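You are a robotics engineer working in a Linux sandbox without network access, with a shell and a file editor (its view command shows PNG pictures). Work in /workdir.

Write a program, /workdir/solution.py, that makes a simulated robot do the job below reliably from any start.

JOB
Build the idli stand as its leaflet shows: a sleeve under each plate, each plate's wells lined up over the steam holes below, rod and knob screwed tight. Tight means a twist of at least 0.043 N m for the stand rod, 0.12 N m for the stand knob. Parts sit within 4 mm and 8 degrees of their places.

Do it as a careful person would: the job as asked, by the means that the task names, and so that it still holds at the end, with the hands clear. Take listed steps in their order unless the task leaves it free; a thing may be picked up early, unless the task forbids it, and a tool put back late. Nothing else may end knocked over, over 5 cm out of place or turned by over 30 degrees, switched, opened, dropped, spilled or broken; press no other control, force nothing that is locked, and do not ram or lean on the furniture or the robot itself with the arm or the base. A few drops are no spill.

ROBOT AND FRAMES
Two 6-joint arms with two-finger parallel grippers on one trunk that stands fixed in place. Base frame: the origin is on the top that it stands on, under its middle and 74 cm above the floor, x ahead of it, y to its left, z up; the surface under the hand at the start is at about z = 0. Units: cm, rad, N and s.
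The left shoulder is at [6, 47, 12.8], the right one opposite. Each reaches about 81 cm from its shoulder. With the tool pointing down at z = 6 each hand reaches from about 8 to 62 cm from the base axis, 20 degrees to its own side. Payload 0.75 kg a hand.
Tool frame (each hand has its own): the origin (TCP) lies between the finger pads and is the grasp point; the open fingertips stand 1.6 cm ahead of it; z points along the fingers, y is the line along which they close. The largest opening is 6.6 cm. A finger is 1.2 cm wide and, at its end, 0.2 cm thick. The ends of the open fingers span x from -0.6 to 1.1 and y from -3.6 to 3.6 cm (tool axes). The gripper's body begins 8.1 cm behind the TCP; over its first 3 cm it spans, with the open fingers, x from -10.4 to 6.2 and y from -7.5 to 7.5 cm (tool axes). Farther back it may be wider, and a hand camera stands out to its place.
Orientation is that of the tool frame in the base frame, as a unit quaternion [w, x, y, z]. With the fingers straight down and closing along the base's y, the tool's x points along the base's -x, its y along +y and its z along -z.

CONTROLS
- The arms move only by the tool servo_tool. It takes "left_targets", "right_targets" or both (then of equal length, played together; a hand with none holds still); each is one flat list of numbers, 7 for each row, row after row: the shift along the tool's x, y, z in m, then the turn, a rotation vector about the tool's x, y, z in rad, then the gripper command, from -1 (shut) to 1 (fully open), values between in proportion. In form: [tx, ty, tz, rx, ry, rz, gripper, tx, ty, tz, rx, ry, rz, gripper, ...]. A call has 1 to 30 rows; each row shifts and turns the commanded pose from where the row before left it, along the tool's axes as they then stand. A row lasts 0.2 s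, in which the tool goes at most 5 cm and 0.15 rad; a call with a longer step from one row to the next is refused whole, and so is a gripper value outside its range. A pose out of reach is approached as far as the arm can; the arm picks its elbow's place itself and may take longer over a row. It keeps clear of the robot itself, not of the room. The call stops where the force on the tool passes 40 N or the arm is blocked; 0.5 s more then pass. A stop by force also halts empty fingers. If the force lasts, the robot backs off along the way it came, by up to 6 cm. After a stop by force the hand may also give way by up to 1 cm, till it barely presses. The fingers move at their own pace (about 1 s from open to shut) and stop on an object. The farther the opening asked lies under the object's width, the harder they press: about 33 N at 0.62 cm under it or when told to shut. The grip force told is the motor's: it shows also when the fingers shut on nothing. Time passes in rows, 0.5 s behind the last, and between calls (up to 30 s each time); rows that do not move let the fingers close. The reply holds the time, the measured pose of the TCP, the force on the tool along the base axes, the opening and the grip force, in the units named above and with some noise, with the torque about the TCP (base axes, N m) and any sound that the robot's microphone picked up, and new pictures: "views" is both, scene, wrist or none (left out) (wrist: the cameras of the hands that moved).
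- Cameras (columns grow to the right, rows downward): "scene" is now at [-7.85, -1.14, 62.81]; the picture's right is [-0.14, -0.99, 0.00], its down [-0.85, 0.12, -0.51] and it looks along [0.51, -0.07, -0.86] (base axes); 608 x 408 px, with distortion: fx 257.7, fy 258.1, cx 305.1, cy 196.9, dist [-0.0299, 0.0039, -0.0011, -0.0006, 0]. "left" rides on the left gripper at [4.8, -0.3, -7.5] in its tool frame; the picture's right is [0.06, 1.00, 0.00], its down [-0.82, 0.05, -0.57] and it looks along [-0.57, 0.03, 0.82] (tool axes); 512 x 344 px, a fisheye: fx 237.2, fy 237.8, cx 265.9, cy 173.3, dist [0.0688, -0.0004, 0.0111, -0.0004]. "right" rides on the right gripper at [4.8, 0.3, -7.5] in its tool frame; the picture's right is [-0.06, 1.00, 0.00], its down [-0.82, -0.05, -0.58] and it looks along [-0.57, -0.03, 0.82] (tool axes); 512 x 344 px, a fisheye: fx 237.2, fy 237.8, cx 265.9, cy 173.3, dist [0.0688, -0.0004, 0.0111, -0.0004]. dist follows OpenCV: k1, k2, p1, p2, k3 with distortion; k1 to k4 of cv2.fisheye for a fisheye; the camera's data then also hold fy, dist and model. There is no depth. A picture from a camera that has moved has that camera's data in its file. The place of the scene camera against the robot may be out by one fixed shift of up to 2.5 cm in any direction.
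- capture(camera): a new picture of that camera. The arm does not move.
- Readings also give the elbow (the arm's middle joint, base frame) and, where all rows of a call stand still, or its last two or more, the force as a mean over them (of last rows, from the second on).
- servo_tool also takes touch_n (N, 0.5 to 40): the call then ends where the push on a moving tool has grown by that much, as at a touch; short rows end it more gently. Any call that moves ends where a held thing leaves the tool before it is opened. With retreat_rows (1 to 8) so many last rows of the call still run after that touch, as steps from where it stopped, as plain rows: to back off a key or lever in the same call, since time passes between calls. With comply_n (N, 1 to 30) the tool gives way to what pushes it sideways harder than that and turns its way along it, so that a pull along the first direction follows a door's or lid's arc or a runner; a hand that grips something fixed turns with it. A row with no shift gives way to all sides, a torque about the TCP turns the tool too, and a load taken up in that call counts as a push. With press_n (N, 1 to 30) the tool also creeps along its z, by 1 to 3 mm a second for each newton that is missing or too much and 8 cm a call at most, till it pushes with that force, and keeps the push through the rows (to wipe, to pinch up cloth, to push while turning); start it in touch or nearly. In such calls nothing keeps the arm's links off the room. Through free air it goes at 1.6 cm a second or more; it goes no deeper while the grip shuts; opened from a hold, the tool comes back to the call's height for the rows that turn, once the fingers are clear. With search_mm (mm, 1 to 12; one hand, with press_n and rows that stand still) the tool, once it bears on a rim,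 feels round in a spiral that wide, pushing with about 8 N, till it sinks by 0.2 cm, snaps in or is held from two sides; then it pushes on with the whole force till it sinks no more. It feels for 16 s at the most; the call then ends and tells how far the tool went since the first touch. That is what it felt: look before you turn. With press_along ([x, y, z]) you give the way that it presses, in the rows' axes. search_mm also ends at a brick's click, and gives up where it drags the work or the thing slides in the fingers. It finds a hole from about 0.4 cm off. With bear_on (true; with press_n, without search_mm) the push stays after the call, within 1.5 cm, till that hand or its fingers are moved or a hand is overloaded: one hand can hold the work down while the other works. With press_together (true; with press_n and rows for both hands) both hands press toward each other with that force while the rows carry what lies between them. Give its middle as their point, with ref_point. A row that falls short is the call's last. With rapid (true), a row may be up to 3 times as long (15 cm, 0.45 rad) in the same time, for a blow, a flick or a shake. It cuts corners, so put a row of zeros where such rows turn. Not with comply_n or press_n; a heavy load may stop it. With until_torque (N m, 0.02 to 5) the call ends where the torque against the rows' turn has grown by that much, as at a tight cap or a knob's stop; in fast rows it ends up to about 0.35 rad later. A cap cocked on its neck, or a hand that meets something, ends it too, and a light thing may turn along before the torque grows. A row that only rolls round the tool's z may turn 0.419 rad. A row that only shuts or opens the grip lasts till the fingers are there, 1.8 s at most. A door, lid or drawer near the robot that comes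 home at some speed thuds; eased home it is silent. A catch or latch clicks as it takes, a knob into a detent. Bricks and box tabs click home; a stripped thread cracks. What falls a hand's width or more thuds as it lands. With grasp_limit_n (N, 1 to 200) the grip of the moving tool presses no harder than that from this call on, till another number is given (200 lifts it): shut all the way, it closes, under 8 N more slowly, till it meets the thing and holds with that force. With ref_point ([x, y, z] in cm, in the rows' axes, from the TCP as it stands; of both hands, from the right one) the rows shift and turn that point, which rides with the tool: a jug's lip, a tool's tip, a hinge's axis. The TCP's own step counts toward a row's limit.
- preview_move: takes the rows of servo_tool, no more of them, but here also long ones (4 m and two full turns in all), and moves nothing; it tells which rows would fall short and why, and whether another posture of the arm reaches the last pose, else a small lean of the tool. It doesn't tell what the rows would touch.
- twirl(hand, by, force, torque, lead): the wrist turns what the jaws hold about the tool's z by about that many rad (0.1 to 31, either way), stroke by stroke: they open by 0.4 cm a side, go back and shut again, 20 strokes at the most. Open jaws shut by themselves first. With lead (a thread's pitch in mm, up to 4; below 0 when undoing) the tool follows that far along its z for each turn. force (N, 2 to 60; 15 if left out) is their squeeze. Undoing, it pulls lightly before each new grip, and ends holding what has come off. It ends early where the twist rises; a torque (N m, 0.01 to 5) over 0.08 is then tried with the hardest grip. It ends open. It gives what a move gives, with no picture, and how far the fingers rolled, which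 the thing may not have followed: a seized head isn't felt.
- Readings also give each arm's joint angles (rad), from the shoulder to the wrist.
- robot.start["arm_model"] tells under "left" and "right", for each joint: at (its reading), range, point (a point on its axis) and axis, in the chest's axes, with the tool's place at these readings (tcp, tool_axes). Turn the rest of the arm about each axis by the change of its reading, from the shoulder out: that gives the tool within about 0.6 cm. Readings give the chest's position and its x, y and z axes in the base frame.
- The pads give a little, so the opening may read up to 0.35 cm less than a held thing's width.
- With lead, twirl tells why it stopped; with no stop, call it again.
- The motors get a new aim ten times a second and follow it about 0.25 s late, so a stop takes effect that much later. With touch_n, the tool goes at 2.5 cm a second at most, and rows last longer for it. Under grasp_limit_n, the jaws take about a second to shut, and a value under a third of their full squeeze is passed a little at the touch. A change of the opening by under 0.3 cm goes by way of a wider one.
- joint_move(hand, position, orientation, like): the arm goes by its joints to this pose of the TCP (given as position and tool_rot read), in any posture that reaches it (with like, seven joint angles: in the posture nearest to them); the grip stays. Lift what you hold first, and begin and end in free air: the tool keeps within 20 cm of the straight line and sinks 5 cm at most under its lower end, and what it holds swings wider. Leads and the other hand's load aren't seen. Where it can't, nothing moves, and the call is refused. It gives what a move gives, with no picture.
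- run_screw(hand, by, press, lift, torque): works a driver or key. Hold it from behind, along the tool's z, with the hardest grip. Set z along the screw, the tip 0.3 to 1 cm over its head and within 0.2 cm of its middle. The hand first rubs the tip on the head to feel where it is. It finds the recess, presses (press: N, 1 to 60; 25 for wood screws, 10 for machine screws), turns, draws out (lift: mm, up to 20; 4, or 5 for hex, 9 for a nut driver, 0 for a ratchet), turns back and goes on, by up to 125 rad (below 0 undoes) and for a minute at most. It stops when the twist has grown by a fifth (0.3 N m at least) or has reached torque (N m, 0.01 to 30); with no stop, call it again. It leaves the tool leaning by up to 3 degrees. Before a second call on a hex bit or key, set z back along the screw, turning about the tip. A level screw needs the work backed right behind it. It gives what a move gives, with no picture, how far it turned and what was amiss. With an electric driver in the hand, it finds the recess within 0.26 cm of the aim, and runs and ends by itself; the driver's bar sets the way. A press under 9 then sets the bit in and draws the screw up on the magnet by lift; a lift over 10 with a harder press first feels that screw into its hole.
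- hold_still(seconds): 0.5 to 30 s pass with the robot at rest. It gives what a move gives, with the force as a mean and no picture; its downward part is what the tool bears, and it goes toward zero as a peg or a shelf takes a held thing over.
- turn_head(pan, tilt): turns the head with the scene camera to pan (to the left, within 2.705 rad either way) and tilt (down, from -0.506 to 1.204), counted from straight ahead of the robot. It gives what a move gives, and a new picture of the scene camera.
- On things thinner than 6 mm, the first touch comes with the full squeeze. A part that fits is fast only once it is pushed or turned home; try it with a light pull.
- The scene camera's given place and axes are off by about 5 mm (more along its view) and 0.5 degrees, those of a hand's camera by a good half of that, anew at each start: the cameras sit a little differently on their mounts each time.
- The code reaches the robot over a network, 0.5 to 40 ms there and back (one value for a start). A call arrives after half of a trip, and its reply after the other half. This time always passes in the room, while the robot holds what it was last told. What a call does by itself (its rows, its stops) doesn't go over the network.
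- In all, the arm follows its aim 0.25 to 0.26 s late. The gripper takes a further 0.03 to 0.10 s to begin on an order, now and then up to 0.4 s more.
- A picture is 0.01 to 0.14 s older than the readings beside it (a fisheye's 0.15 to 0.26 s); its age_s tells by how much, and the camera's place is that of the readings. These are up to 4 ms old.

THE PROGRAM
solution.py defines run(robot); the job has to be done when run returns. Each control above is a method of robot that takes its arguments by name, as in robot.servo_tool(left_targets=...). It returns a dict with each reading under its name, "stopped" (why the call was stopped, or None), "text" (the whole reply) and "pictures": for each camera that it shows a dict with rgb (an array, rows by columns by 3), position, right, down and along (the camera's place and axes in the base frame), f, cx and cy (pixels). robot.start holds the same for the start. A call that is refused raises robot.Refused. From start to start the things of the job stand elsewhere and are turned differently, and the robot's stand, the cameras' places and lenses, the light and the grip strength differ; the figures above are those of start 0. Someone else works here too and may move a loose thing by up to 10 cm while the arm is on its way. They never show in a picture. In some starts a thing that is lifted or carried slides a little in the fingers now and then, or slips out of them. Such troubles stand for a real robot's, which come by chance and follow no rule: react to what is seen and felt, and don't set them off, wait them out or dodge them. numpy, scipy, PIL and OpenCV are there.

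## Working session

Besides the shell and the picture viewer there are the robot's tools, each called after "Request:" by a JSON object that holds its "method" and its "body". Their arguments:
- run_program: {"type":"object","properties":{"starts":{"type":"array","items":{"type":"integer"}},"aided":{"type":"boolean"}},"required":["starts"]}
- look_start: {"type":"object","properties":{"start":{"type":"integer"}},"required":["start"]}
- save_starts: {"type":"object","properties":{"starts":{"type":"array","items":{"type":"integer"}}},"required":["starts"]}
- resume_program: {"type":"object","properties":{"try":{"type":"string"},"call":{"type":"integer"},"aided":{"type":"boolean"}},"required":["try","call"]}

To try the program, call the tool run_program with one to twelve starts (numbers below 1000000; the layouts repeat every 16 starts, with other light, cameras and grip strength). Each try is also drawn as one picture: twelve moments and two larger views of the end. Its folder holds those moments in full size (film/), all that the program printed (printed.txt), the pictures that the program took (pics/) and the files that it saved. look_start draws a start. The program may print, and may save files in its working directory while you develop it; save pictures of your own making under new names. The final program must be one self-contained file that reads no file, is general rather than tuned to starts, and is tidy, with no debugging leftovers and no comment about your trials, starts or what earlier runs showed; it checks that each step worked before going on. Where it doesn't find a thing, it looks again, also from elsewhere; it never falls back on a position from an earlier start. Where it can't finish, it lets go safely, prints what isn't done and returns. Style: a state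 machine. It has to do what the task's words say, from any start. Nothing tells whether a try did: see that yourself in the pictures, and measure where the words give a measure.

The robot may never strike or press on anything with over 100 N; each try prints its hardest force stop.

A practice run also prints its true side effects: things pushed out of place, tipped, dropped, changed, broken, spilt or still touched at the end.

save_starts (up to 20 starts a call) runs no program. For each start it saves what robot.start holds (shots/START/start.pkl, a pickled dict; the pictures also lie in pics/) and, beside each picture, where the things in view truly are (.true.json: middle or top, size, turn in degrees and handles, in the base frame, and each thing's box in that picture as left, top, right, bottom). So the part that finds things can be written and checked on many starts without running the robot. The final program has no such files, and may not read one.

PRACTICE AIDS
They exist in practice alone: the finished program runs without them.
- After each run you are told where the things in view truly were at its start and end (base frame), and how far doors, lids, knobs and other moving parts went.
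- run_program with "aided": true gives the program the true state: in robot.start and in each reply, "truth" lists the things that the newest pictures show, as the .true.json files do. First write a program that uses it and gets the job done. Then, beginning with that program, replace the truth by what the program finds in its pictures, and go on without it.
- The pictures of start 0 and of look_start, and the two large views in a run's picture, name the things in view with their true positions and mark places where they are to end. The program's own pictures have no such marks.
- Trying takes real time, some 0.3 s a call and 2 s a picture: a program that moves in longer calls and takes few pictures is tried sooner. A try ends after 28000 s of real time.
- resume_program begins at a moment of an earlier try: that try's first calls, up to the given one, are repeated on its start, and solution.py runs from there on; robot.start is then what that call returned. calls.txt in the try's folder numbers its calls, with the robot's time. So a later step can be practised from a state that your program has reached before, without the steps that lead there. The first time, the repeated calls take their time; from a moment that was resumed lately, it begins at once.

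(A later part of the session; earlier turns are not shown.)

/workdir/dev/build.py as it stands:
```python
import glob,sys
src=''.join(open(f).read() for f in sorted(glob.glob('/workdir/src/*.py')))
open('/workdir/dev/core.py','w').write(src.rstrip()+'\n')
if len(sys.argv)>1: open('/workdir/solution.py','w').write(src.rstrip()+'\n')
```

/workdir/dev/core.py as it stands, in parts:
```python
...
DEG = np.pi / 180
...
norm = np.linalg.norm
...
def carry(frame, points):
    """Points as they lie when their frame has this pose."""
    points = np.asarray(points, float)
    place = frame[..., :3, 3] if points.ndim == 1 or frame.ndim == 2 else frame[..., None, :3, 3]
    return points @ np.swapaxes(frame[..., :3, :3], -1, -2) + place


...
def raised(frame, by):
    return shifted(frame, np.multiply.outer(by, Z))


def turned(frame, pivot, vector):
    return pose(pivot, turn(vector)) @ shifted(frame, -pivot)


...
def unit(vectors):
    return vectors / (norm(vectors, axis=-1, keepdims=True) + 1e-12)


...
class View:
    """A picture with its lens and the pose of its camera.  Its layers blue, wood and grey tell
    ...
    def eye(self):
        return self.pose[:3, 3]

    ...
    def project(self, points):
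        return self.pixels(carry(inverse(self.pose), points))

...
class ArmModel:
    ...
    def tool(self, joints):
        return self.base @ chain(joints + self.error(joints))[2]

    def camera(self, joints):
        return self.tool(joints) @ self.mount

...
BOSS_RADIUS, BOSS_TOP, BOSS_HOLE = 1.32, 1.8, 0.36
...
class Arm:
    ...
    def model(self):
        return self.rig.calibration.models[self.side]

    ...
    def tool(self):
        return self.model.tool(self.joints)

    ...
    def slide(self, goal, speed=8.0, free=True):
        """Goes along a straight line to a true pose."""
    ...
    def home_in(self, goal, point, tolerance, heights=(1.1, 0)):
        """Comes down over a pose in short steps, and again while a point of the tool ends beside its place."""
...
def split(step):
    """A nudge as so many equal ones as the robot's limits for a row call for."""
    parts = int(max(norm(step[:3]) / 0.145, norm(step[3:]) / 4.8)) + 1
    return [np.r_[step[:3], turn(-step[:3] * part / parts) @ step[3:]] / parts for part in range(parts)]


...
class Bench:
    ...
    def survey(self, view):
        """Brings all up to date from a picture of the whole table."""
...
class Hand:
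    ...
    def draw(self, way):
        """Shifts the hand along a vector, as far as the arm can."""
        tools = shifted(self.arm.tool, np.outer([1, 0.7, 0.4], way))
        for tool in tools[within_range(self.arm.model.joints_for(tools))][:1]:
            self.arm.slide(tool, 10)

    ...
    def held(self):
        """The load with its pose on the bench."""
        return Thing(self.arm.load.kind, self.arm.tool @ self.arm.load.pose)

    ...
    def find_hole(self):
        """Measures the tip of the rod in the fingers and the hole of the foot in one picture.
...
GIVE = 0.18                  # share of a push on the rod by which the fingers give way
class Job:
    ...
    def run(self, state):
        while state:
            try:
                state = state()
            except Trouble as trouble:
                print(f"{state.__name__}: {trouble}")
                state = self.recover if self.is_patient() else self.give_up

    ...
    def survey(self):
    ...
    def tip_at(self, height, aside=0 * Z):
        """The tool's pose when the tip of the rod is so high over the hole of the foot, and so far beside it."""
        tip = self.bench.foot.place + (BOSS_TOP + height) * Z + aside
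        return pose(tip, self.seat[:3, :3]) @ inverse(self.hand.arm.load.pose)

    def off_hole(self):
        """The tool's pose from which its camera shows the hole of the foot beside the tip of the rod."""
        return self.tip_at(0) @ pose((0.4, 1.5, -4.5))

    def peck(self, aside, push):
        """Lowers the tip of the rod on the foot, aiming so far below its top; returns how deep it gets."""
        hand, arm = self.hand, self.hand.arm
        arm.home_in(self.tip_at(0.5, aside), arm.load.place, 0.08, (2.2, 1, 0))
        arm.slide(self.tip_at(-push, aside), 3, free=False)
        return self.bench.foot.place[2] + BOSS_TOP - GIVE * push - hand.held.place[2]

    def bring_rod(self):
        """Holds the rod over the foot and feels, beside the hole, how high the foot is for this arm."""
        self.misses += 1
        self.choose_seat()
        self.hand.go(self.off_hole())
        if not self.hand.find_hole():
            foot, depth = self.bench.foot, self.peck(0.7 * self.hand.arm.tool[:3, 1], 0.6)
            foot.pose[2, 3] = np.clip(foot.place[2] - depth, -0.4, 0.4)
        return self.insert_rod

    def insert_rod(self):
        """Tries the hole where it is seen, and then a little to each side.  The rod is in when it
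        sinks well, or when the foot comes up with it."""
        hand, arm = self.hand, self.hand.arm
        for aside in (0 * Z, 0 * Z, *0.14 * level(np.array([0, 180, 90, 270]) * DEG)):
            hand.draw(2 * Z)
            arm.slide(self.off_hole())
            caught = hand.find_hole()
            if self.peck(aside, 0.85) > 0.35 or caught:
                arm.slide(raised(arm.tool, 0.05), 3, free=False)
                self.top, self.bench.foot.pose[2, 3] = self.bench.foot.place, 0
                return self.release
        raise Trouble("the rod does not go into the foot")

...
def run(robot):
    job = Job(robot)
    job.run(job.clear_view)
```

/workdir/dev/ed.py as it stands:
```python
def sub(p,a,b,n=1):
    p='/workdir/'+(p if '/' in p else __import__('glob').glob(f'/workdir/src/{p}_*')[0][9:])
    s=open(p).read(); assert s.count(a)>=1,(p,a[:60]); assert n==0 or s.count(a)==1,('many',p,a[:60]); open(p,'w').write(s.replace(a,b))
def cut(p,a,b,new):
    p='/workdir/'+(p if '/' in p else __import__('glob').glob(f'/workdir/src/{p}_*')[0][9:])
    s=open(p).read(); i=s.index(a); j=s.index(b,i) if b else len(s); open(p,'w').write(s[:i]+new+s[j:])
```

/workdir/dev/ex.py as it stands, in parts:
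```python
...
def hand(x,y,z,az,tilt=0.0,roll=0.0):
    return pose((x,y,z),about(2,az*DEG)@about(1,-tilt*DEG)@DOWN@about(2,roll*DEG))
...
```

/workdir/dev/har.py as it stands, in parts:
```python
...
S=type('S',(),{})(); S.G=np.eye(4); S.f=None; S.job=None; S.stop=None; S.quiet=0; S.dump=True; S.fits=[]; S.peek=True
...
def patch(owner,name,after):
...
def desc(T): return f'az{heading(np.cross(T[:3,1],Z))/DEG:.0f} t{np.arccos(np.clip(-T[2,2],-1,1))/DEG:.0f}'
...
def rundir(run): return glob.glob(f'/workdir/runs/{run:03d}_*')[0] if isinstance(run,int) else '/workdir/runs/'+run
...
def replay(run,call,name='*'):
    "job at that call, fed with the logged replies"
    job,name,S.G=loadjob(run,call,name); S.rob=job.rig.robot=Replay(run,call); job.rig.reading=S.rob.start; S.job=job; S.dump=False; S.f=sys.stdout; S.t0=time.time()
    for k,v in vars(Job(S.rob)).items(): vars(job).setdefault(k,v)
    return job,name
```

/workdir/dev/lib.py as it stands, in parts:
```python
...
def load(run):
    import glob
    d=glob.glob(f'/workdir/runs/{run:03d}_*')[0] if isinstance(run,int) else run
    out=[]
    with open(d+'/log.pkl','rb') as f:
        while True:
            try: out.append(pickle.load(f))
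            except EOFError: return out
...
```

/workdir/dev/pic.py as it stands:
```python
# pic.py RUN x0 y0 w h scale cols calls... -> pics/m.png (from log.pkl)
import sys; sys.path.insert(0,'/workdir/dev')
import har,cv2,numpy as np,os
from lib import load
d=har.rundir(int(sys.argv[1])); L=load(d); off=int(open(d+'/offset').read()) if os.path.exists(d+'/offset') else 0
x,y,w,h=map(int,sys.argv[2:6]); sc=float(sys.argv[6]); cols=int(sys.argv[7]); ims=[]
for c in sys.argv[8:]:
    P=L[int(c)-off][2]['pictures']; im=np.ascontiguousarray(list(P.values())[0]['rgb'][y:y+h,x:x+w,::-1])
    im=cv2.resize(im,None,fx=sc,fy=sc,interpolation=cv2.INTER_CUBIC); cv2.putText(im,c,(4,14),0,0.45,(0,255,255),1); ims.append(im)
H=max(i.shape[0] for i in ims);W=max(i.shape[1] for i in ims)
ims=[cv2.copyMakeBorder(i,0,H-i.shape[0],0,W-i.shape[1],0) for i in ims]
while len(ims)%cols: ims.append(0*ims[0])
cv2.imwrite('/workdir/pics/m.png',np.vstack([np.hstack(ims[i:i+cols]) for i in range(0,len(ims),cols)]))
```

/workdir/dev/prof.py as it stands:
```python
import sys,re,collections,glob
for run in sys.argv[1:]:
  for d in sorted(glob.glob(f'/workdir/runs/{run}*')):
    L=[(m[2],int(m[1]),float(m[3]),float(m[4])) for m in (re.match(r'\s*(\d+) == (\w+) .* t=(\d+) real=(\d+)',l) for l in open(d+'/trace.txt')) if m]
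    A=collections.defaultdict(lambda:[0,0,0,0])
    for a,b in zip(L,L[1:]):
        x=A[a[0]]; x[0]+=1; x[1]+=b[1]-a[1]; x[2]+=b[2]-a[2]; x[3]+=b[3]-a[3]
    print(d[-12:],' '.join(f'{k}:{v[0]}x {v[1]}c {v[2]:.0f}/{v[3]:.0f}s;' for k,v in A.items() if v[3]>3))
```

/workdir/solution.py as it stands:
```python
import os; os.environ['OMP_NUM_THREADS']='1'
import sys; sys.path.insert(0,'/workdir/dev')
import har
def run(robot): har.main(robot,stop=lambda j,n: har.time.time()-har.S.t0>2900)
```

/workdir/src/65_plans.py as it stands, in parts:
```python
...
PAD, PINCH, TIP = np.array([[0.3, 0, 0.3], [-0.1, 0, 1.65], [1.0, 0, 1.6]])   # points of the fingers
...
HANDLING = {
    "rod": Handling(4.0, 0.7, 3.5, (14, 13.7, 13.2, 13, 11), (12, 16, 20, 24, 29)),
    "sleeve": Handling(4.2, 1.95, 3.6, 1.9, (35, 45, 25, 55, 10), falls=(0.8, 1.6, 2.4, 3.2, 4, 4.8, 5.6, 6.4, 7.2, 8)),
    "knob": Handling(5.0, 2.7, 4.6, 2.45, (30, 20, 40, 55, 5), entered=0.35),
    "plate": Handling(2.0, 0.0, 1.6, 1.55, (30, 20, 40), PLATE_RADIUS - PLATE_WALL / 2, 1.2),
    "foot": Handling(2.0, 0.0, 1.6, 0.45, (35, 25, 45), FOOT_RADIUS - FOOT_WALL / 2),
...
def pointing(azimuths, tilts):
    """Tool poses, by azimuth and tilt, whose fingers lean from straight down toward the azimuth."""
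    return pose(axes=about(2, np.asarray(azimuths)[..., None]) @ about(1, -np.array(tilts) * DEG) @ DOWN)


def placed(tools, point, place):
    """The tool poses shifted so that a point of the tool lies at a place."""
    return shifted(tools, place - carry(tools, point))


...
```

View /workdir/runs/038_start81/film.png

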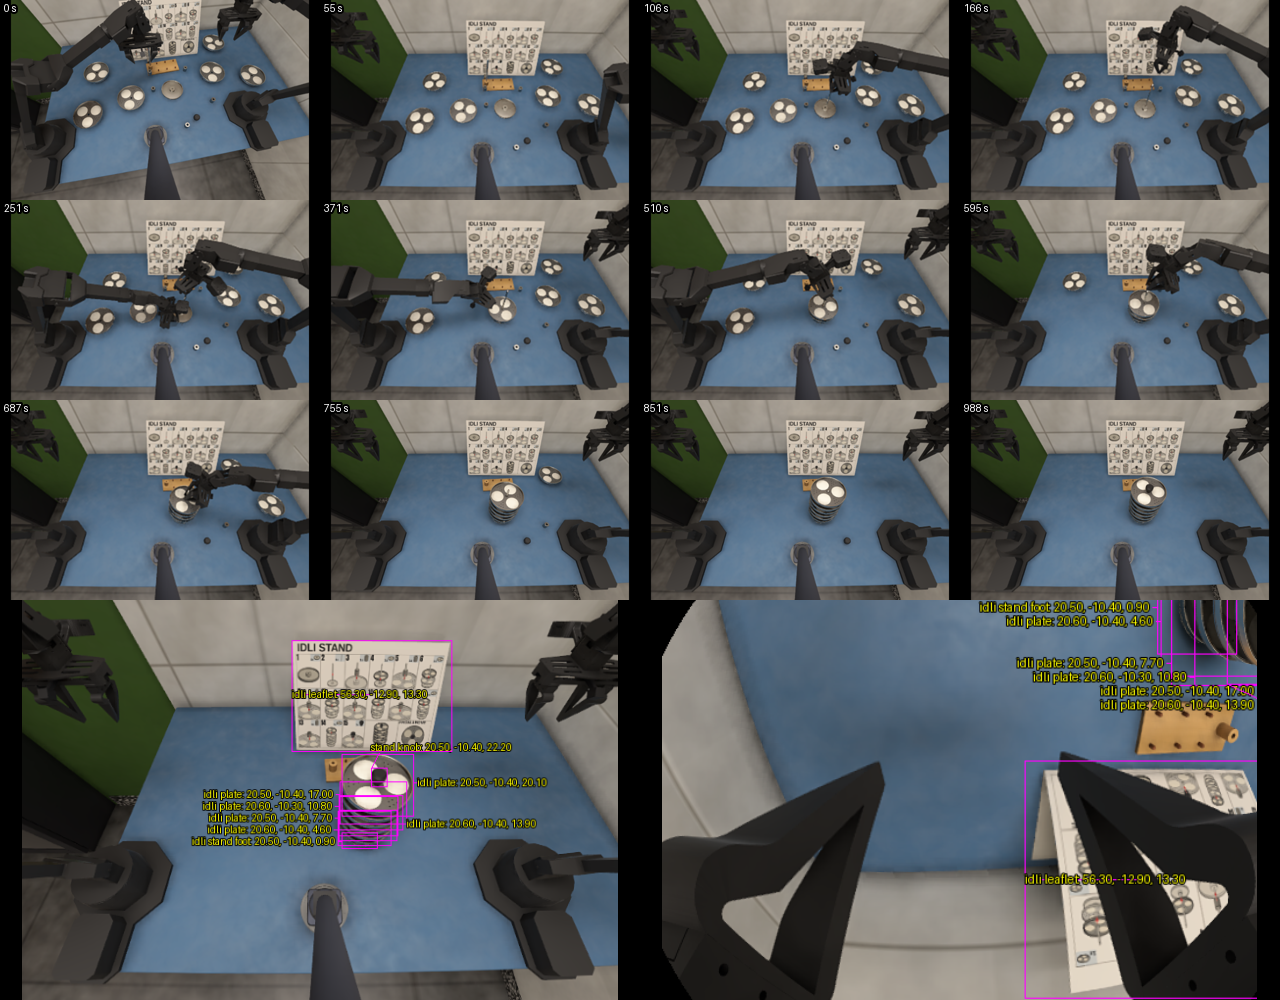

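```bash
cd /workdir && python3 dev/prof.py 038 036 034 032; cat > dev/cost.py <<'F'
"cost.py RUN: sim time by kind of call"
import sys; sys.path.insert(0,'/workdir/dev')
from har import *
L=load(rundir(int(sys.argv[1]))); print(len(L), [type(x) for x in L[5]], len(L[5]))
t=0; A={}
for e in L:
    r=e[2]; k=e[0]; a=e[1] or {}
    if k=='servo_tool':
        rows=np.array(a.get('left_targets') or a.get('right_targets')).reshape(-1,7); n=len(rows)
        k='still+pic' if 'views' in a else 'roll' if abs(rows[:,5]).sum()>1.5 and abs(rows[:,3:5]).max()==0 else 'grip' if 'grasp_limit_n' in a else 'short' if abs(rows[:,:3]).sum()<.05 else 'long'
    else: n=0
    dt=r.get('time_s',t)-t; t=r.get('time_s',t); x=A.setdefault(k,[0,0,0]); x[0]+=1; x[1]+=dt; x[2]+=n
for k,x in A.items(): print(k,x[0],'calls %.0f s, rows %d = %.0f s'%(x[1],x[2],x[2]*.2))
F
python3 dev/cost.py 38; sed -n '/^class Rec/,/^def /p' dev/lib.py
```

```text
/038_start81 clear_view:1x 2c 5/6s; map_table:1x 2c 1/10s; calibrate:1x 29c 72/108s; survey:20x 45c 79/227s; plan:17x 0c 0/6s; pick:15x 136c 229/446s; bring_rod:1x 6c 8/15s; insert_rod:1x 45c 51/98s; release:14x 28c 36/87s; check:14x 31c 33/83s; hold_foot:1x 9c 16/25s; screw_rod:1x 37c 86/188s; check_rod:1x 8c 9/17s; aim:13x 79c 118/314s; thread:13x 88c 79/233s; lower:13x 36c 52/190s; look_closer:2x 8c 20/44s; screw_knob:1x 32c 85/378s; check_knob:1x 6c 9/12s;
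/036_start49 pick:12x 114c 160/334s; bring_rod:1x 9c 10/24s; insert_rod:1x 17c 19/40s; release:11x 22c 25/63s; check:11x 22c 23/58s; survey:40x 85c 154/368s; hold_foot:1x 9c 13/26s; screw_rod:1x 34c 84/189s; check_rod:1x 6c 7/12s; plan:29x 0c 0/5s; aim:11x 54c 81/221s; thread:10x 72c 66/178s; lower:10x 30c 45/153s; look_closer:18x 73c 154/340s; recover:9x 9c 0/11s; retrace:1x 9c 14/32s; search:9x 1098c 2183/4846s;
/034_start33 clear_view:1x 2c 5/6s; map_table:1x 2c 1/7s; calibrate:1x 28c 69/109s; survey:22x 40c 59/144s; pick:12x 99c 143/258s; bring_rod:1x 6c 8/15s; insert_rod:1x 10c 11/22s; hold_foot:1x 9c 13/20s; screw_rod:1x 35c 85/177s; check_rod:1x 5c 5/10s; recover:11x 11c 0/31s; aim:9x 48c 72/168s; thread:8x 62c 56/136s; lower:8x 25c 38/115s; release:8x 16c 21/36s; check:8x 16c 17/35s;
/032_start14 clear_view:1x 2c 5/6s; map_table:1x 2c 1/7s; calibrate:1x 31c 71/116s; survey:20x 51c 83/209s; plan:16x 0c 0/5s; pick:16x 144c 234/508s; bring_rod:1x 9c 17/36s; insert_rod:1x 16c 18/32s; hold_foot:2x 15c 27/43s; screw_rod:2x 37c 89/217s; recover:3x 5c 4/12s; check_rod:1x 5c 5/10s; aim:14x 78c 112/322s; thread:13x 92c 102/318s; lower:12x 34c 49/202s; release:13x 26c 28/81s; check:13x 26c 28/74s; screw_knob:1x 113c 169/949s;
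629 [<class 'str'>, <class 'dict'>, <class 'dict'>, <class 'NoneType'>] 4
start 1 calls 0 s, rows 0 = 0 s
long 237 calls 587 s, rows 1712 = 342 s
turn_head 1 calls 1 s, rows 0 = 0 s
capture 79 calls 0 s, rows 0 = 0 s
still+pic 93 calls 67 s, rows 93 = 19 s
short 152 calls 177 s, rows 479 = 96 s
grip 33 calls 34 s, rows 36 = 7 s
roll 33 calls 123 s, rows 495 = 99 s
class Rec:
    def __init__(s,robot):
        s.robot=robot; s.start=robot.start; s.Refused=robot.Refused; s.f=open('log.pkl','wb'); s.n=0
        pickle.dump(('start',{},robot.start,None),s.f); s.note=None; s.last=robot.start
    def __getattr__(s,name):
        fn=getattr(s.robot,name)
        def call(**kw):
            r=fn(**kw); s.n+=1
            pickle.dump((name,kw,r,s.note),s.f); s.f.flush()
            if 'left_position' in r: s.last=r
            if 'heard' in r: print('SOUND',s.n,r['heard'])
            if r.get('truth'): s.lastt=r['truth']
            return r
        return call
def load(run):
```

```bash
cd /workdir && cat > dev/cpu.py <<'F'
"cpu.py RUN: replay a whole run under cProfile"
import sys,io; sys.path.insert(0,'/workdir/dev')
from har import *
import cProfile,pstats
job,name=replay(int(sys.argv[1]),0,'clear_view'); S.f=None
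def go():
    try: job.run(job.clear_view)
    except (Stop,AssertionError,KeyError) as e: print('end',S.rob.n,repr(e))
t=time.process_time(); p=cProfile.Profile(); p.runcall(go); print('cpu',time.process_time()-t,'calls',S.rob.n)
for key,n in (('cumtime',60),('tottime',18)):
    s=io.StringIO(); pstats.Stats(p,stream=s).sort_stats(key).print_stats(n)
    print('\n'.join(re.sub(r'/\S*/','',l)[:110] for l in s.getvalue().split('\n')[6:] if l.strip()))
F
OMP_NUM_THREADS=1 python3 dev/cpu.py 38
```

```text
pick: the plate is not where it was
The idli stand is built.
cpu 131.141725363 calls 628
        1    0.000    0.000  132.412  132.412 cpu.py:6(go)
        1    0.007    0.007  132.412  132.412 core.py:1998(run)
       21    0.000    0.000   88.606    4.219 core.py:1655(survey)
       21    0.004    0.000   88.139    4.197 core.py:1667(take_in)
     2442    0.282    0.000   84.308    0.035 core.py:376(seek)
       20    0.000    0.000   83.216    4.161 core.py:2058(survey)
     2180    0.079    0.000   80.982    0.037 core.py:856(refit)
       21    0.082    0.004   79.419    3.782 core.py:873(find_small_parts)
     4749    3.285    0.001   55.380    0.012 core.py:346(match)
    10905    0.700    0.000   35.333    0.003 core.py:305(scores)
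   323838   11.251    0.000   21.973    0.000 core.py:157(pixels)
   144097    0.150    0.000   18.589    0.000 core.py:223(sample)
   144097    0.667    0.000   18.438    0.000 _interpolation.py:374(map_coordinates)
    40903    0.193    0.000   18.418    0.000 core.py:214(colours)
    29991    3.588    0.000   18.278    0.001 core.py:287(trace)
   144097   15.245    0.000   15.245    0.000 {built-in method scipy.ndimage._nd_image.geometric_transform}
    20360    0.262    0.000   14.136    0.001 core.py:281(outline)
    19086    1.748    0.000   13.052    0.001 core.py:315(find_edges)
      151    0.004    0.000   10.851    0.072 core.py:1749(look)
       18    0.001    0.000   10.806    0.600 core.py:1572(pinpoint)
       56    0.001    0.000   10.564    0.189 core.py:796(find_plates)
       16    0.000    0.000   10.344    0.646 core.py:1819(find_stub)
       53    0.001    0.000   10.333    0.195 core.py:1821(<genexpr>)
   923917   10.219    0.000   10.219    0.000 {method 'reduce' of 'numpy.ufunc' objects}
       15    0.000    0.000    9.931    0.662 core.py:1824(find_rod_top)
       13    0.000    0.000    9.102    0.700 core.py:2341(aim)
     1040    0.046    0.000    8.992    0.009 core.py:1138(clearance)
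     4592    0.013    0.000    8.702    0.002 core.py:745(summed)
     4592    8.645    0.002    8.645    0.002 {filter2D}
   175154    2.588    0.000    8.394    0.000 numeric.py:1556(cross)
       60    0.111    0.002    8.109    0.135 core.py:779(plate_spots)
       61    0.001    0.000    7.827    0.128 core.py:1812(views_near)
    85421    0.265    0.000    7.798    0.000 core.py:103(nudge_of)
      720    0.291    0.000    7.724    0.011 core.py:749(likeness)
    73666    1.111    0.000    7.702    0.000 core.py:238(circle)
        1    0.001    0.001    7.653    7.653 core.py:2035(calibrate)
    85799    2.168    0.000    7.617    0.000 core.py:41(turn_of)
     1119    1.686    0.002    7.530    0.007 core.py:731(gaps)
        1    0.000    0.000    6.991    6.991 core.py:2022(map_table)
      126    0.012    0.000    6.943    0.055 core.py:1147(cost)
    57292    0.171    0.000    6.491    0.000 core.py:256(near_arc)
    14692    0.117    0.000    6.472    0.000 core.py:539(sleeve_side)
       17    0.001    0.000    6.214    0.366 core.py:2194(plan)
       15    0.003    0.000    6.196    0.413 core.py:2172(best_fit)
    29991    1.943    0.000    6.192    0.000 core.py:298(contrast)
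       44    0.004    0.000    5.834    0.133 core.py:1500(fit_costs)
   557478    1.550    0.000    5.565    0.000 numeric.py:1482(moveaxis)
       13    0.001    0.000    5.500    0.423 core.py:1039(solve)
       26    0.001    0.000    5.486    0.211 _util.py:684(inner)
       26    0.002    0.000    5.485    0.211 least_squares.py:266(least_squares)
       85    0.004    0.000    5.308    0.062 _numdiff.py:278(approx_derivative)
       85    0.025    0.000    5.294    0.062 _numdiff.py:663(_dense_difference)
     6207    0.010    0.000    5.272    0.001 _differentiable_functions.py:413(__call__)
     6207    0.005    0.000    5.255    0.001 least_squares.py:262(__call__)
     6120    0.020    0.000    5.252    0.001 _numdiff.py:871(__call__)
     6207    0.062    0.000    5.250    0.001 core.py:1063(residuals)
     1121    4.654    0.004    5.239    0.005 core.py:723(offsets)
        2    0.000    0.000    5.203    2.601 core.py:2109(look_closer)
        2    0.000    0.000    5.203    2.601 core.py:2098(examine)
     6220    0.206    0.000    5.094    0.001 core.py:1051(misses)
   144097   15.245    0.000   15.245    0.000 {built-in method scipy.ndimage._nd_image.geometric_transform}
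   323838   11.251    0.000   21.973    0.000 core.py:157(pixels)
   923917   10.219    0.000   10.219    0.000 {method 'reduce' of 'numpy.ufunc' objects}
     4592    8.645    0.002    8.645    0.002 {filter2D}
     1121    4.654    0.004    5.239    0.005 core.py:723(offsets)
    29991    3.588    0.000   18.278    0.001 core.py:287(trace)
     4749    3.285    0.001   55.380    0.012 core.py:346(match)
   323838    2.979    0.000    4.216    0.000 _polynomial_impl.py:711(polyval)
   533133    2.774    0.000    3.176    0.000 shape_base.py:380(stack)
   175154    2.588    0.000    8.394    0.000 numeric.py:1556(cross)
   845262    2.354    0.000    4.798    0.000 core.py:165(<genexpr>)
  1199413    2.303    0.000    3.596    0.000 numeric.py:1420(normalize_axis_tuple)
    85799    2.168    0.000    7.617    0.000 core.py:41(turn_of)
    29991    1.943    0.000    6.192    0.000 core.py:298(contrast)
    19086    1.748    0.000   13.052    0.001 core.py:315(find_edges)
    86309    1.710    0.000    3.399    0.000 numeric.py:2373(isclose)
     1119    1.686    0.002    7.530    0.007 core.py:731(gaps)
   723857    1.650    0.000    1.650    0.000 _methods.py:98(_clip)
```

```bash
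cd /workdir && sed -n '/^def refit/,/^def newcomers/p' dev/core.py | head -90; sed -n '/^def turn_of/,/^def /p;/    def pixels/,/    def /p' dev/core.py
```

```text
def refit(view, part, shift):
    """Matches a part up to about so far from where it is thought to be.  Returns a mark up to 1
    and the part as it is found."""
    own, rated = inverse(part.frame) @ part.pose, []
    yaw = {"plate": 3, "rod": 2.5 * shift}.get(part.kind, 10 if part.lying else 0.3) * DEG
    tilt = (3 if part.askew else 0.3) * DEG
    slack = [0.1 * DEG if part.lying else tilt, tilt, yaw, shift, shift, 0.5 if part.askew else 0.15]
    for seen, shape in appearances(view, part):
        fit = seek(seen, mounted(shape, own), part.frame, slack, 0.6)
        found, mark = Thing(part.kind, fit.pose @ own), fit.quality * min(fit.shown + (0.2 if part.small else 0.6), 1)
        if shape is sleeve_side:
            eye = carry(inverse(found.pose), view.eye)
            mark = 0.72 * scores(seen, shape(eye), found.pose, max(1.5, 60 / norm(eye)))
        rated.append((mark, found, 0.12 * (shape is not sleeve_side)))
    return max(rated, key=lambda entry: entry[0] + entry[2])[:2]


def find_small_parts(view, area, others, holder):
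    """The sleeves and knobs that rest in a usual way between the other things."""
    clear, rated, found = view.without(others), [], []
    for kind, radius, height, poses in RESTS:
        for spot, floor in itertools.product(grey_spots(clear, area, radius, height, 0.3), (0, BOARD[2])):
            place = spot + (view.eye - spot) * floor / (view.eye[2] - height)
            for rest in poses if may_rest(holder, place, floor, 0.9) else ():
                guess = Thing(kind, standing(*place[:2], floor) @ rest)
                mark, part = refit(clear if guess.lying else view, guess, 0.4)
                face = carry(part.frame, 0.65 * level(AZIMUTHS[::3]) + (height - part.depth) * Z)
                mark *= min(sample(view.grey, view.project(face)).mean() + 0.4, 1)
                rated.append((mark - 0.2 * (not may_rest(holder, part.middle, floor, 0.35)), part))
    for mark, part in sorted(rated, key=lambda entry: -entry[0]):
        sight = part.middle - view.eye
        if mark > 0.55 and all(norm(np.cross(sight, unit(other.middle - view.eye))) > 1.9 for other in found):
            found.append(part)
    return found


def settled(rod, supports):
    """A lying rod as it must rest on what is under it."""
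    yaw, along = heading(rod.pose[:, 2]), np.linspace(-0.5, 0.5, 130) * ROD_LENGTH
    slopes = np.linspace(-0.4, 0.4, 161)
    heights = (supports.tops(rod.middle + np.outer(along, level(yaw)))[:, 2] - np.outer(slopes, along)).max(1)
    best = (heights + 0.01 * abs(slopes)).argmin()
    return Thing("rod", standing(*rod.middle[:2], heights[best], yaw)
                 @ pose(axes=about(1, -np.arctan(slopes[best]))) @ laid("rod", 0))


def fallen_near(view, guess, reach, supports):
    """The likeliest ways in which a part like the guess may have come to rest near it."""
    if guess.kind == "rod":
        return [settled(refit(view, settled(guess, supports), 0.8)[1], supports)]
    if guess.kind == "plate":
        spots = [spot for height in (0, guess.place[2] + 0.6) for spot in plate_spots(view, around(guess.middle, 14), height, 0.4)]
        return [Thing("plate", seek(view, plate_outline, spot, [tilt, tilt, 6 * DEG, 0.7, 0.7, 6 * tilt]).pose)
                for spot in spots if apart(spot[:3, 3], guess.middle) < 7 for tilt in (DEG, 9 * DEG)]
    places, rated = supports.tops(grid_points(around(guess.middle, reach), 0.25)).reshape(-1, 3), defaultdict(list)
    for kind, rests in TUMBLES.items():
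        for rest in rests:
            frames, eye = shifted(rest, places), carry(inverse(shifted(rest, guess.place)), view.eye)
            for seen, shape in appearances(view, Thing(kind, rest)):
                marks = scores(seen, shape(eye), frames, 2.2)
                rated[shape].append((marks.max(), Thing(kind, frames[marks.argmax()])))
    return [part for entries in rated.values() for _, part in sorted(entries, key=lambda entry: -entry[0])[:4]]


def find_fallen(views, guess, reach, supports):
    """The part near a guess that agrees best with two pictures, if it agrees well."""
    rated = [(0.49, None)]
    for first, second in itertools.permutations(views, 2):
        for part in fallen_near(first, guess, reach, supports):
            mark, part = refit(first, part, 0.25)
            rated.append(((mark + refit(second, part, 0.25)[0]) / 2, part))
    return max(rated, key=lambda entry: entry[0])[1]


def newcomers(view, before, area, supports, kind):
def turn_of(matrix):
    return Rotation.from_matrix(matrix).as_rotvec()


def about(axis, angle):
    def pixels(self, points):
        """Where points given in the camera's frame show."""
        k = self.lens
        if self.fisheye:
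            off = np.hypot(points[..., 0], points[..., 1]) + 1e-9
            angle = np.minimum(np.arctan2(off, points[..., 2]), 1.7)
            bent = angle * np.polyval([k[3], k[2], k[1], k[0], 1], angle * angle)
            return points[..., :2] * (bent / off)[..., None] * self.focal + self.middle
        x, y = (np.clip(points[..., i] / np.maximum(points[..., 2], 1e-3), -3, 3) for i in (0, 1))
        r2 = x * x + y * y
        radial = np.polyval([k[4], k[1], k[0], 1], r2)
        flat = np.stack([x * radial + 2 * k[2] * x * y + k[3] * (r2 + 2 * x * x),
                         y * radial + 2 * k[3] * x * y + k[2] * (r2 + 2 * y * y)], -1)
        return flat * self.focal + self.middle

    def project(self, points):
```

```bash
cd /workdir && grep -v "slide\|held\|seek\|intersect\|solve\|roll" runs/038_start81/trace.txt | cut -c1-150 | awk '$1>=45' | grep -v "== \(choose\|release\|plan\|lower\|survey\)" | grep -v "let go\|inspect\|pinpoint" | head -150
```

```text
  48 == bring_rod n=0 right t=101 real=165
  48     seat az90 t12 fall 0.0
  50     below q0.77 gap 6.18
  54     peck [-0.7   0.   -0.01] depth -0.09 foot [ 23.05 -12.34   0.  ]
  54 == insert_rod n=0 right t=109 real=180
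  57     below q0.89 gap 6.19
  61     peck [0. 0. 0.] depth -0.05 foot [ 23.05 -12.35   0.09]
  64     below q0.82 gap 6.06
  71     peck [0. 0. 0.] depth -0.02 foot [ 23.05 -12.4    0.09]
  74     below q0.92 gap 6.00
  81     peck [0.14 0.   0.  ] depth -0.03 foot [ 23.09 -12.37   0.09]
  84     below q0.85 gap 5.85
  91     peck [-0.14  0.    0.  ] depth 0.03 foot [ 23.05 -12.41   0.09]
  94     below q0.69 gap 5.77
  98     peck [0.   0.14 0.  ] depth 0.52 foot [ 23.05 -12.36   0.09]
 101 == check n=1 right t=163 real=281
 106   loose ppppppksssssS foot [ 23.05 -12.36] 
 106 == hold_foot n=1 right t=170 real=298
 108     refit 0.70
 110     refit 0.73
 115     refit 0.75
 115 == screw_rod n=1 right t=186 real=323
 152 == check_rod n=1 right t=272 real=511
 164   loose ppppppksssssS foot [ 20.35 -10.06] 
 164    left sleeve [24.58 -2.36  1.39] az-105 t35 
 164 == pick n=1 left t=289 real=545
 166     refit 0.60
 168     refit 0.67
 173 == aim n=1 left t=305 real=571
 173     seat az-75 t33 fall 8.0
 179 == thread n=1 left t=312 real=589
 193 == check n=2 left t=327 real=621
 197   loose ppppppkssssS foot [ 20.46 -10.  ] 
 197    left plate [21.43  9.55  1.22] az-93 t30 
 197 == pick n=2 left t=333 real=638
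 199     refit 0.91
 201     refit 0.89
 206 == aim n=2 left t=348 real=664
 206     seat az-45 t31 fall 0.0
 212 == thread n=2 left t=356 real=684
 224 == check n=3 left t=371 real=719
 226     plates [([20.55, -10.01, 3.39], 'yaw 119.7 q0.95', '')]
 228   loose pppppkssssS foot [ 20.49 -10.05] 
 228 == look_closer n=3 left t=377 real=735
 232     examine [44.51 -2.69  1.1 ] -> ('sleeve', array([44.77, -2.36,  1.09]), array([ 1.  ,  0.07, -0.  ]), '')
 235   loose pppppkssssS foot [ 20.49 -10.05] 
 235    right sleeve [44.77 -2.36  1.09] az-176 t25 
 235 == pick n=3 right t=395 real=773
 237     refit 0.55
 239     refit 0.59
 244 == aim n=3 right t=412 real=804
 244     seat az135 t65 fall 0.8
 249 == thread n=3 right t=420 real=823
 260 == check n=4 right t=432 real=859
 264   loose pppppkssss foot [20.23 -9.9 ] 
 264    right plate [ 29.88 -37.01   1.25] az91 t30 
 264 == pick n=4 right t=440 real=875
 266     refit 0.69
 268     refit 0.71
 273 == aim n=4 right t=454 real=898
 273     seat az75 t30 fall 0.0
 278 == thread n=4 right t=462 real=918
 290 == check n=5 right t=478 real=950
 292     plates [([20.39, -9.99, 6.56], 'yaw 60.0 q0.81', '')]
 294   loose ppppkssss foot [20.47 -9.96] 
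 294    left sleeve [34.76 -2.    2.42] az-45 t35 
 294 == pick n=5 left t=484 real=965
 296     refit 0.64
 298     refit 0.58
 303 == aim n=5 left t=498 real=989
 303     seat az-75 t36 fall 1.6
 308 == thread n=5 left t=504 real=1003
 320 == check n=6 left t=517 real=1037
 324   loose ppppksss foot [ 20.46 -10.06] 
 324    left plate [15.97 30.86  1.18] az-109 t30 
 324 == pick n=6 left t=522 real=1051
 326     refit 0.78
 328     refit 0.83
 333 == aim n=6 left t=537 real=1082
 333     seat az-75 t30 fall 0.0
 340 == thread n=6 left t=547 real=1108
 351 == check n=7 left t=558 real=1146
 353     plates [([20.47, -9.88, 9.58], 'yaw 122.5 q0.96', '')]
 355   loose pppksss foot [20.42 -9.91] 
 355    right sleeve [  2.76 -15.13   1.39] az-15 t35 
 355 == pick n=7 right t=564 real=1165
 358     refit 0.68
 360     refit 0.60
 365 == aim n=7 right t=582 real=1200
 365     seat az90 t36 fall 0.8
 371 == thread n=7 right t=591 real=1222
 383 == check n=8 right t=604 real=1273
 388   loose pppkss foot [20.42 -9.88] 
 388    left plate [40.94 27.95  1.22] az-70 t30 
 388 == pick n=8 left t=611 real=1290
 390     refit 0.91
 392     refit 0.91
 397 == aim n=8 left t=624 real=1316
 397     seat az-45 t30 fall 0.0
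 402 == thread n=8 left t=633 real=1335
 414 == check n=9 left t=646 real=1365
 416     plates [([20.45, -10.17, 12.7], 'yaw 59.6 q0.99', '')]
 418   loose ppkss foot [ 20.4  -10.19] 
 418    right sleeve [ 34.87 -22.43   1.41] az90 t35 
 418 == pick n=9 right t=652 real=1381
 420     refit 0.63
 422     refit 0.83
 427 == aim n=9 right t=668 real=1411
 427     seat az75 t34 fall 0.8
 434 == thread n=9 right t=677 real=1433
 446 == check n=10 right t=690 real=1482
 453   loose ppks foot [ 20.43 -10.04] 
 453    right plate [ 52.25 -45.86   1.21] az39 t30 
 453 == pick n=10 right t=700 real=1506
 455     refit 0.86
 457     refit 0.08
 457 TROUBLE the plate is not where it was
 457 == recover n=10 right t=708 real=1523
 460   loose ppks foot [ 20.43 -10.04] 
 460    right plate [ 24.04 -59.26   1.18] az-111 t30 
 460 == pick n=10 right t=711 real=1534
 462     refit 0.92
 464     refit 0.89
 469 == aim n=10 right t=725 real=1562
 469     seat az135 t30 fall 0.0
 474 == thread n=10 right t=736 real=1590
 486 == check n=11 right t=749 real=1627
 488     plates [([20.33, -10.13, 15.88], 'yaw 120.0 q0.78', '')]
 490   loose pks foot [ 20.31 -10.08] 
 490    right sleeve [ 13.06 -31.43   1.4 ] az-165 t35 
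 490 == pick n=11 right t=755 real=1649
 492     refit 0.78
 494     refit 0.68
 499 == aim n=11 right t=773 real=1691
 499     seat az75 t33 fall 0.8
 507 == thread n=11 right t=785 real=1729
 518 == check n=12 right t=796 real=1789
 522   loose pk foot [ 20.36 -10.13] 
 522 == look_closer n=12 right t=800 real=1808
 526     examine [ 45.31 -42.88   1.21] -> ('plate', array([ 45.34, -42.85,   1.2 ]), array([ 0., -0.,  1.]), '')
 528   loose kp foot [ 20.36 -10.13] 
 528    right plate [ 45.34 -42.85   1.2 ] az36 t30 
 528 == pick n=12 right t=813 real=1844
 530     refit 0.86
 532     refit 0.85
 537 == aim n=12 right t=826 real=1880
 537     seat az45 t30 fall 0.0
 544 == thread n=12 right t=836 real=1914
 554 == check n=13 right t=846 real=1949
 556     plates [([20.33, -10.21, 18.98], 'yaw 59.8 q0.90', '')]
```

```bash
cd /workdir && cat > /tmp/t.py <<'F'
import sys; sys.path.insert(0,'/workdir/dev')
from har import *
def hi(r,a,*x,**k):
    j=S.job
    if a.load and a.load.kind=='rod':
        away=-unit(a.tool[:3,0]*(1,1,0)); d=j.hand.held.place-j.bench.foot.place; eye=a.model.camera(a.joints)[:3,3]-j.hand.held.place
        print(S.rob.n,'before: away %.2f side %.2f'%(d@away,d@np.cross(Z,away)),'view angle %.0f'%(np.arctan2(-eye@away,eye[2])/DEG),'tilt',desc(a.tool),end=' ')
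def pk(r,j,a,p):
    arm=j.hand.arm; away=-unit(arm.tool[:3,0]*(1,1,0)); d=j.hand.held.place-j.bench.foot.place
    print('-> depth %.2f, after: away %.2f side %.2f'%(r,d@away,d@np.cross(Z,away)))
patch(Arm,'home_in',hi); patch(Job,'peck',pk)
for run,c in ((34,None),(36,None),(37,57),(38,54)):
    fs=sorted(glob.glob(rundir(run)+'/job_*_insert_rod.pkl')); c=int(fs[0].split('job_')[1][:4]); print(run,c)
    job,name=replay(run,c,'insert_rod'); S.f=None
    try: job.insert_rod()
    except (Stop,AssertionError,Trouble,KeyError,AttributeError) as e: print('   end',S.rob.n,repr(e))
F
OMP_NUM_THREADS=1 python3 /tmp/t.py; python3 dev/pic.py 38 215 0 90 75 5 3 50 57 64 74 84 94 && echo ok
```

```text
34 53
59 before: away 0.01 side 0.00 view angle 17 tilt az88 t13 -> depth 0.33, after: away -0.05 side -0.12
   end 63 KeyError('right')
36 57
72 before: away 0.05 side -0.06 view angle 14 tilt az90 t14 -> depth 0.41, after: away -0.01 side 0.04
37 57
69 before: away 0.06 side -0.02 view angle 17 tilt az90 t12 -> depth 0.01, after: away 0.71 side -0.19
79 before: away 0.04 side -0.03 view angle 18 tilt az90 t14 -> depth 0.15, after: away 0.76 side -0.08
   end 84 AssertionError((84, 'capture', 'servo_tool'))
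38 54
60 before: away -0.04 side -0.03 view angle 17 tilt az90 t13 -> depth -0.05, after: away 0.87 side -0.05
70 before: away -0.04 side 0.03 view angle 17 tilt az90 t13 -> depth -0.02, after: away 0.53 side -0.05
80 before: away -0.02 side -0.04 view angle 19 tilt az90 t18 -> depth -0.03, after: away 0.58 side -0.22
90 before: away -0.04 side 0.21 view angle 20 tilt az90 t21 -> depth 0.03, after: away 0.72 side 0.03
97 before: away 0.15 side -0.06 view angle 21 tilt az90 t23 -> depth 0.52, after: away 0.29 side -0.09
ok
```

View /workdir/pics/m.png

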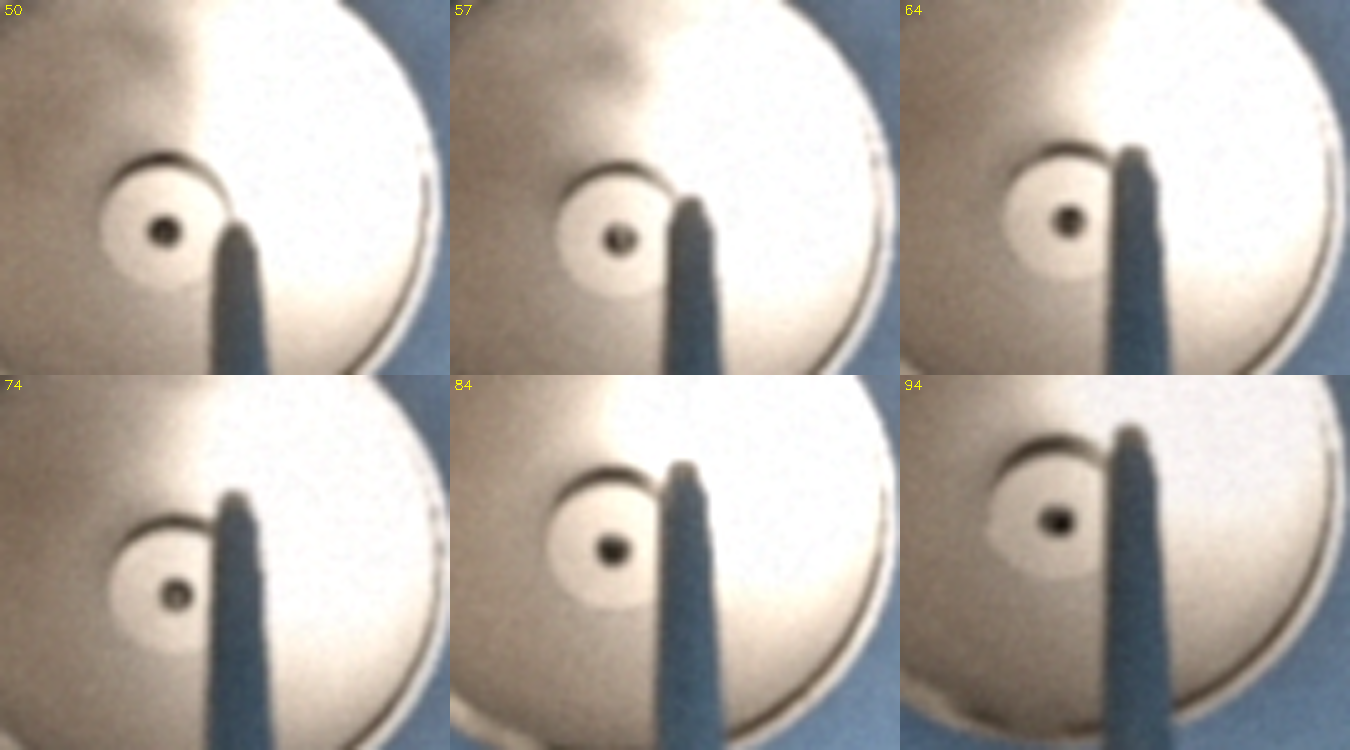

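```bash
cd /workdir && cat > /tmp/t.py <<'F'
import sys; sys.path.insert(0,'/workdir/dev')
from har import *
job,name=replay(38,54,'insert_rod'); S.f=None
arm=job.hand.arm; L=load(rundir(38)); v=View(L[57][2]['pictures']['right'])
for h,t in zip(HANDLING['rod'].height,HANDLING['rod'].tilts):
    tool=placed(pointing(0,[t])[0],PAD,h*Z); v.pose=tool@arm.model.mount
    print(h,t,[round(v.project(carry(turned(np.eye(4),h*Z,s*DEG*Y),0*Z))[1]) for s in (-3,0,3,6,9)])
print(v.focal,v.middle)
F
OMP_NUM_THREADS=1 python3 /tmp/t.py; cat dev/tplan.py | head -40; sed -n '/^def grip_costs/,/^def free_rests/p' src/65_plans.py
```

```text
14 12 [54, 46, 38, 29, 21]
13.7 16 [44, 36, 28, 19, 10]
13.2 20 [35, 27, 19, 10, 2]
13 24 [25, 17, 8, 0, -9]
11 29 [23, 15, 8, 0, -8]
[237.2 237.8] [265.9 173.3]
"""offline: kinematic dry run of the planning on the surveyed layouts"""
import sys,time; sys.path.insert(0,'/workdir/dev')
from surv import *
import core
class FakeRobot:
    Refused=RuntimeError
    def __init__(s,r): s.start=dict(r)
def setarm(arm,T):
    q=arm.model.joints_for(T); assert np.isfinite(q).all(); t=chain(q)[2]; r=arm.rig.reading
    r[arm.side+'_position']=t[:3,3]+SHOULDER[arm.side]; r[arm.side+'_tool_rot']=np.roll(Rotation.from_matrix(t[:3,:3]).as_quat(),1); r[arm.side+'_grip_width']=arm.span
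def trav(h,T,log):
    a=h.arm; t=time.time(); q=a.model.joints_for(T)
    try:
        w=Room(a,h.bench.things,a.span,a.load).route(q,2.5); log.append(f'{len(w)}'+('!%.1f'%(time.time()-t) if time.time()-t>1 else ''))
    except Trouble: log.append('NOWAY')
    setarm(a,T)
def desc(T): 
    z=T[:3,2]; y=T[:3,1]; return f'az{heading(np.cross(y,Z))/DEG:.0f} t{np.arccos(-z[2])/DEG:.0f}'
def dry(s,verbose):
    r,v,T=survey(s); job=Job(FakeRobot(r)); b=job.bench; b.frame(v); b.survey(v)
    for h in job.hands: setarm(h.arm,PARKING[h.arm.side])
    out=[f'L{s}',str(len(b.loose))]; t0=time.time()
    for k,kind in enumerate(ORDER):
        log=[]
        try:
            if k==1 and s==1: b.loose.append(Thing('sleeve',pose(np.array([t['centre'] for t in T if 'spacer' in t['name'] and t['centre'][2]<1.2][0])*[1,1,0])@laid('sleeve',0)))
            while 1:
                st=job.plan()
                if st==job.look_closer: job.part.examined=True; out.append('(look)'); continue
                if job.aside is not None: out.append(f'(detour {job.hand.arm.side[0]} {desc(job.grip)} -> {job.aside[:3,3].round()})'); job.part.pose=job.aside; continue
                break
            h=job.hand; a=h.arm; p=job.part; a.span=HANDLING[kind].opening
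            if kind=='rod': sides(a,*viewpoints(a,b.things,raised(job.grip,9),carry(p.pose,ROD_LENGTH*Z)+STUB_POINTS,1.5),carry(p.pose,ROD_LENGTH*Z))
            trav(h,backed_off(job.grip),log); b.loose.remove(p); a.load=Thing(kind,inverse(job.grip)@p.pose); a.span=HANDLING[kind].width; setarm(a,raised(job.grip,7))
            E=job.choose_seat()
            if kind=='rod':
                trav(h,raised(E,4),log); setarm(a,raised(E,1.6)); print('   rod',desc(job.grip),desc(E))
            else:
                V=sides(a,*viewpoints(a,b.things,raised(E,3.5),b.rod_top+STUB_POINTS,1.5),b.rod_top)
                for x in V[:2]: trav(h,x,log)
def grip_costs(arm, part, things, any_way=False):
    """The grips on a part that an arm can look at, take and lift it from, the best first, and
    their costs.  After a failure chance has a say, so that it is not repeated."""
    tools, cost = grips(part, any_way)
    room = Room(arm, [thing for thing in things if thing is not part], HANDLING[part.kind].opening)
    stages = np.array([tools, raised(tools, 3), raised(tools, 7), backed_off(tools)])
    cost = cost + room.cost(stages, -0.2 if any_way else 0.3).max(0) + room.detour(tools)
    cost += 3 * ~room.sees(stages[-1], part.middle[None], 3)
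    cost += min(part.failures, 2) * np.random.default_rng(part.failures).random(len(cost))
    order = cost.argsort()[:min(np.isfinite(cost).sum(), 60)]
    return tools[order], cost[order]


def ways_up(part, holds):
    """The holds, and for a sleeve that was found lying also the same holds with its ends swapped."""
    return np.array([holds, holds @ end_over_end(SLEEVE_HEIGHT)] if part.kind == "sleeve" and part.lying else [holds])


def free_rests(arm, part, grip, things):
```

```bash
cd /workdir && cat > /tmp/e.py <<'F'
import sys; sys.path.insert(0,'/workdir/dev')
from ed import *
cut('80','    def peck(self','    def bring_rod','''    def peck(self, aside, push):
        """Lowers the tip of the rod on the foot, aiming so far below its top; returns how deep it gets.
        An arm that meets resistance yields outward and swings the rod in the fingers: that is undone."""
        hand, arm = self.hand, self.hand.arm
        arm.home_in(self.tip_at(0.5, aside), arm.load.place, 0.08, (2.2, 1, 0))
        arm.slide(self.tip_at(-push, aside), 3, free=False)
        back = self.bench.foot.place + BOSS_TOP * Z + aside - hand.held.place
        if norm(back[:2]) > 0.3:
            arm.slide(self.tip_at(-push, aside + back * (1, 1, 0)), 3, free=False)
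        return back[2] - GIVE * push

''')
cut('80','    def insert_rod(self','                arm.slide(raised(arm.tool, 0.05)','''    def insert_rod(self):
        """Tries the hole at several spots, first a little beyond where the camera sees it, since glare
        shortens the dark tip.  The rod is in when it sinks well, or when the foot comes up with it."""
        hand, arm = self.hand, self.hand.arm
        across = arm.tool[:3, 1]
        for beyond, beside in ((0.1, 0), (0.1, 0), (0.22, 0), (0, 0), (0.1, 0.14), (0.1, -0.14)):
            hand.draw(2 * Z)
            arm.slide(self.off_hole())
            caught = hand.find_hole()
            if self.peck(beyond * np.cross(across, Z) + beside * across, 0.85) > 0.35 or caught:
''')
F
python3 /tmp/e.py && python3 dev/build.py && grep -n "^RESTS" -B2 -A6 dev/core.py && sed -n '/^def grey_spots/,/^def /p;/^def appearances/,/^def /p' dev/core.py; grep -n "^SCATTER" dev/core.py; cat > /tmp/t.py <<'F'
import sys; sys.path.insert(0,'/workdir/dev')
from har import *
C=Counter(); T=Counter(); old=core.refit
def rf(v,p,s):
    t=time.time(); r=old(v,p,s); k=(p.kind,p.lying); C[k]+=1; T[k]+=time.time()-t; return r
core.refit=rf
for c in (45,193+2,353,520):
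    fs=sorted(glob.glob(rundir(38)+'/job_*_survey.pkl')); f=min(fs,key=lambda f:abs(int(f.split('job_')[1][:4])-c)); c=int(f.split('job_')[1][:4])
    job,name=replay(38,c,'survey'); S.f=None; C.clear(); T.clear(); t=time.time(); job.survey(); print(c,'%.1f'%(time.time()-t),{k:(C[k],round(T[k],2)) for k in C})
F
OMP_NUM_THREADS=1 python3 /tmp/t.py
```

```text
840-
841-# The usual ways in which small parts rest: kind, radius and height of its grey spot, and its poses.
842:RESTS = [("sleeve", SLEEVE_RADIUS, SLEEVE_HEIGHT, [np.eye(4)]), ("knob", 1.8, 2.2, [np.eye(4)]),
843-         ("sleeve", 1.5, 1.3, laid("sleeve", AZIMUTHS[:12:2]))]
844-# All the ways in which they may rest after a fall.
845-TUMBLES = {"sleeve": [np.eye(4), *laid("sleeve", AZIMUTHS[:12])],
846-           "knob": [np.eye(4), end_over_end(KNOB_HEIGHT), *laid("knob", AZIMUTHS)]}
847-
848-
def grey_spots(view, area, radius, height, least):
    """Places where a grey disc of this radius seems to lie at this height, with colour round it."""
    step = radius / 5
    xs, ys = grid_over(area, step)
    grey, known = view.plan(view.grey, xs, ys, height)
    beyond = [(line - eye) * height / (view.eye[2] - height) + line for line, eye in zip((xs, ys), view.eye)]
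    known &= np.outer(*[(far > line[0] + 1) & (far < line[-1] - 1) for far, line in zip(beyond, (xs, ys))])
    off = np.hypot(*np.meshgrid(*[np.arange(-9, 10) / 5] * 2))
    means = []
    for mask in (off < 0.95, (off > 1.25) & (off < 1.8)):
        count = summed(known, mask)
        means.append(summed(grey * known, mask) / np.maximum(count, 0.6 * mask.sum()))
    score = np.where(known & (count > 0.3 * mask.sum()), means[0] - means[1], 0)
    return [np.array([xs[row], ys[column], height]) for row, column in peaks(score, least, 10, 20)]


def find_foot(view, area):
def appearances(view, part):
    """The views and shapes by which a part is matched.  The sides of a lying sleeve mirror the
    table, and its plain outline shows only from near by."""
    plain = [(view, OUTLINES[part.kind])]
    return [(view.whitened(), sleeve_side)] + plain * view.fisheye if part.kind == "sleeve" and part.lying else plain


def refit(view, part, shift):
373:SCATTER = np.vstack([np.zeros(6), 2 * qmc.Halton(6, scramble=False).random(160)[1:] - 1])
33 3.6 {('sleeve', np.False_): (20, 0.53), ('knob', np.False_): (14, 0.36), ('sleeve', np.True_): (78, 1.96)}
195 4.2 {('sleeve', np.False_): (21, 0.57), ('knob', np.False_): (15, 0.39), ('sleeve', np.True_): (90, 2.62)}
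353 4.2 {('sleeve', np.False_): (17, 0.94), ('knob', np.False_): (12, 0.32), ('sleeve', np.True_): (66, 1.85)}
520 2.5 {('sleeve', np.False_): (14, 0.43), ('knob', np.False_): (9, 0.23), ('sleeve', np.True_): (48, 1.28)}
```

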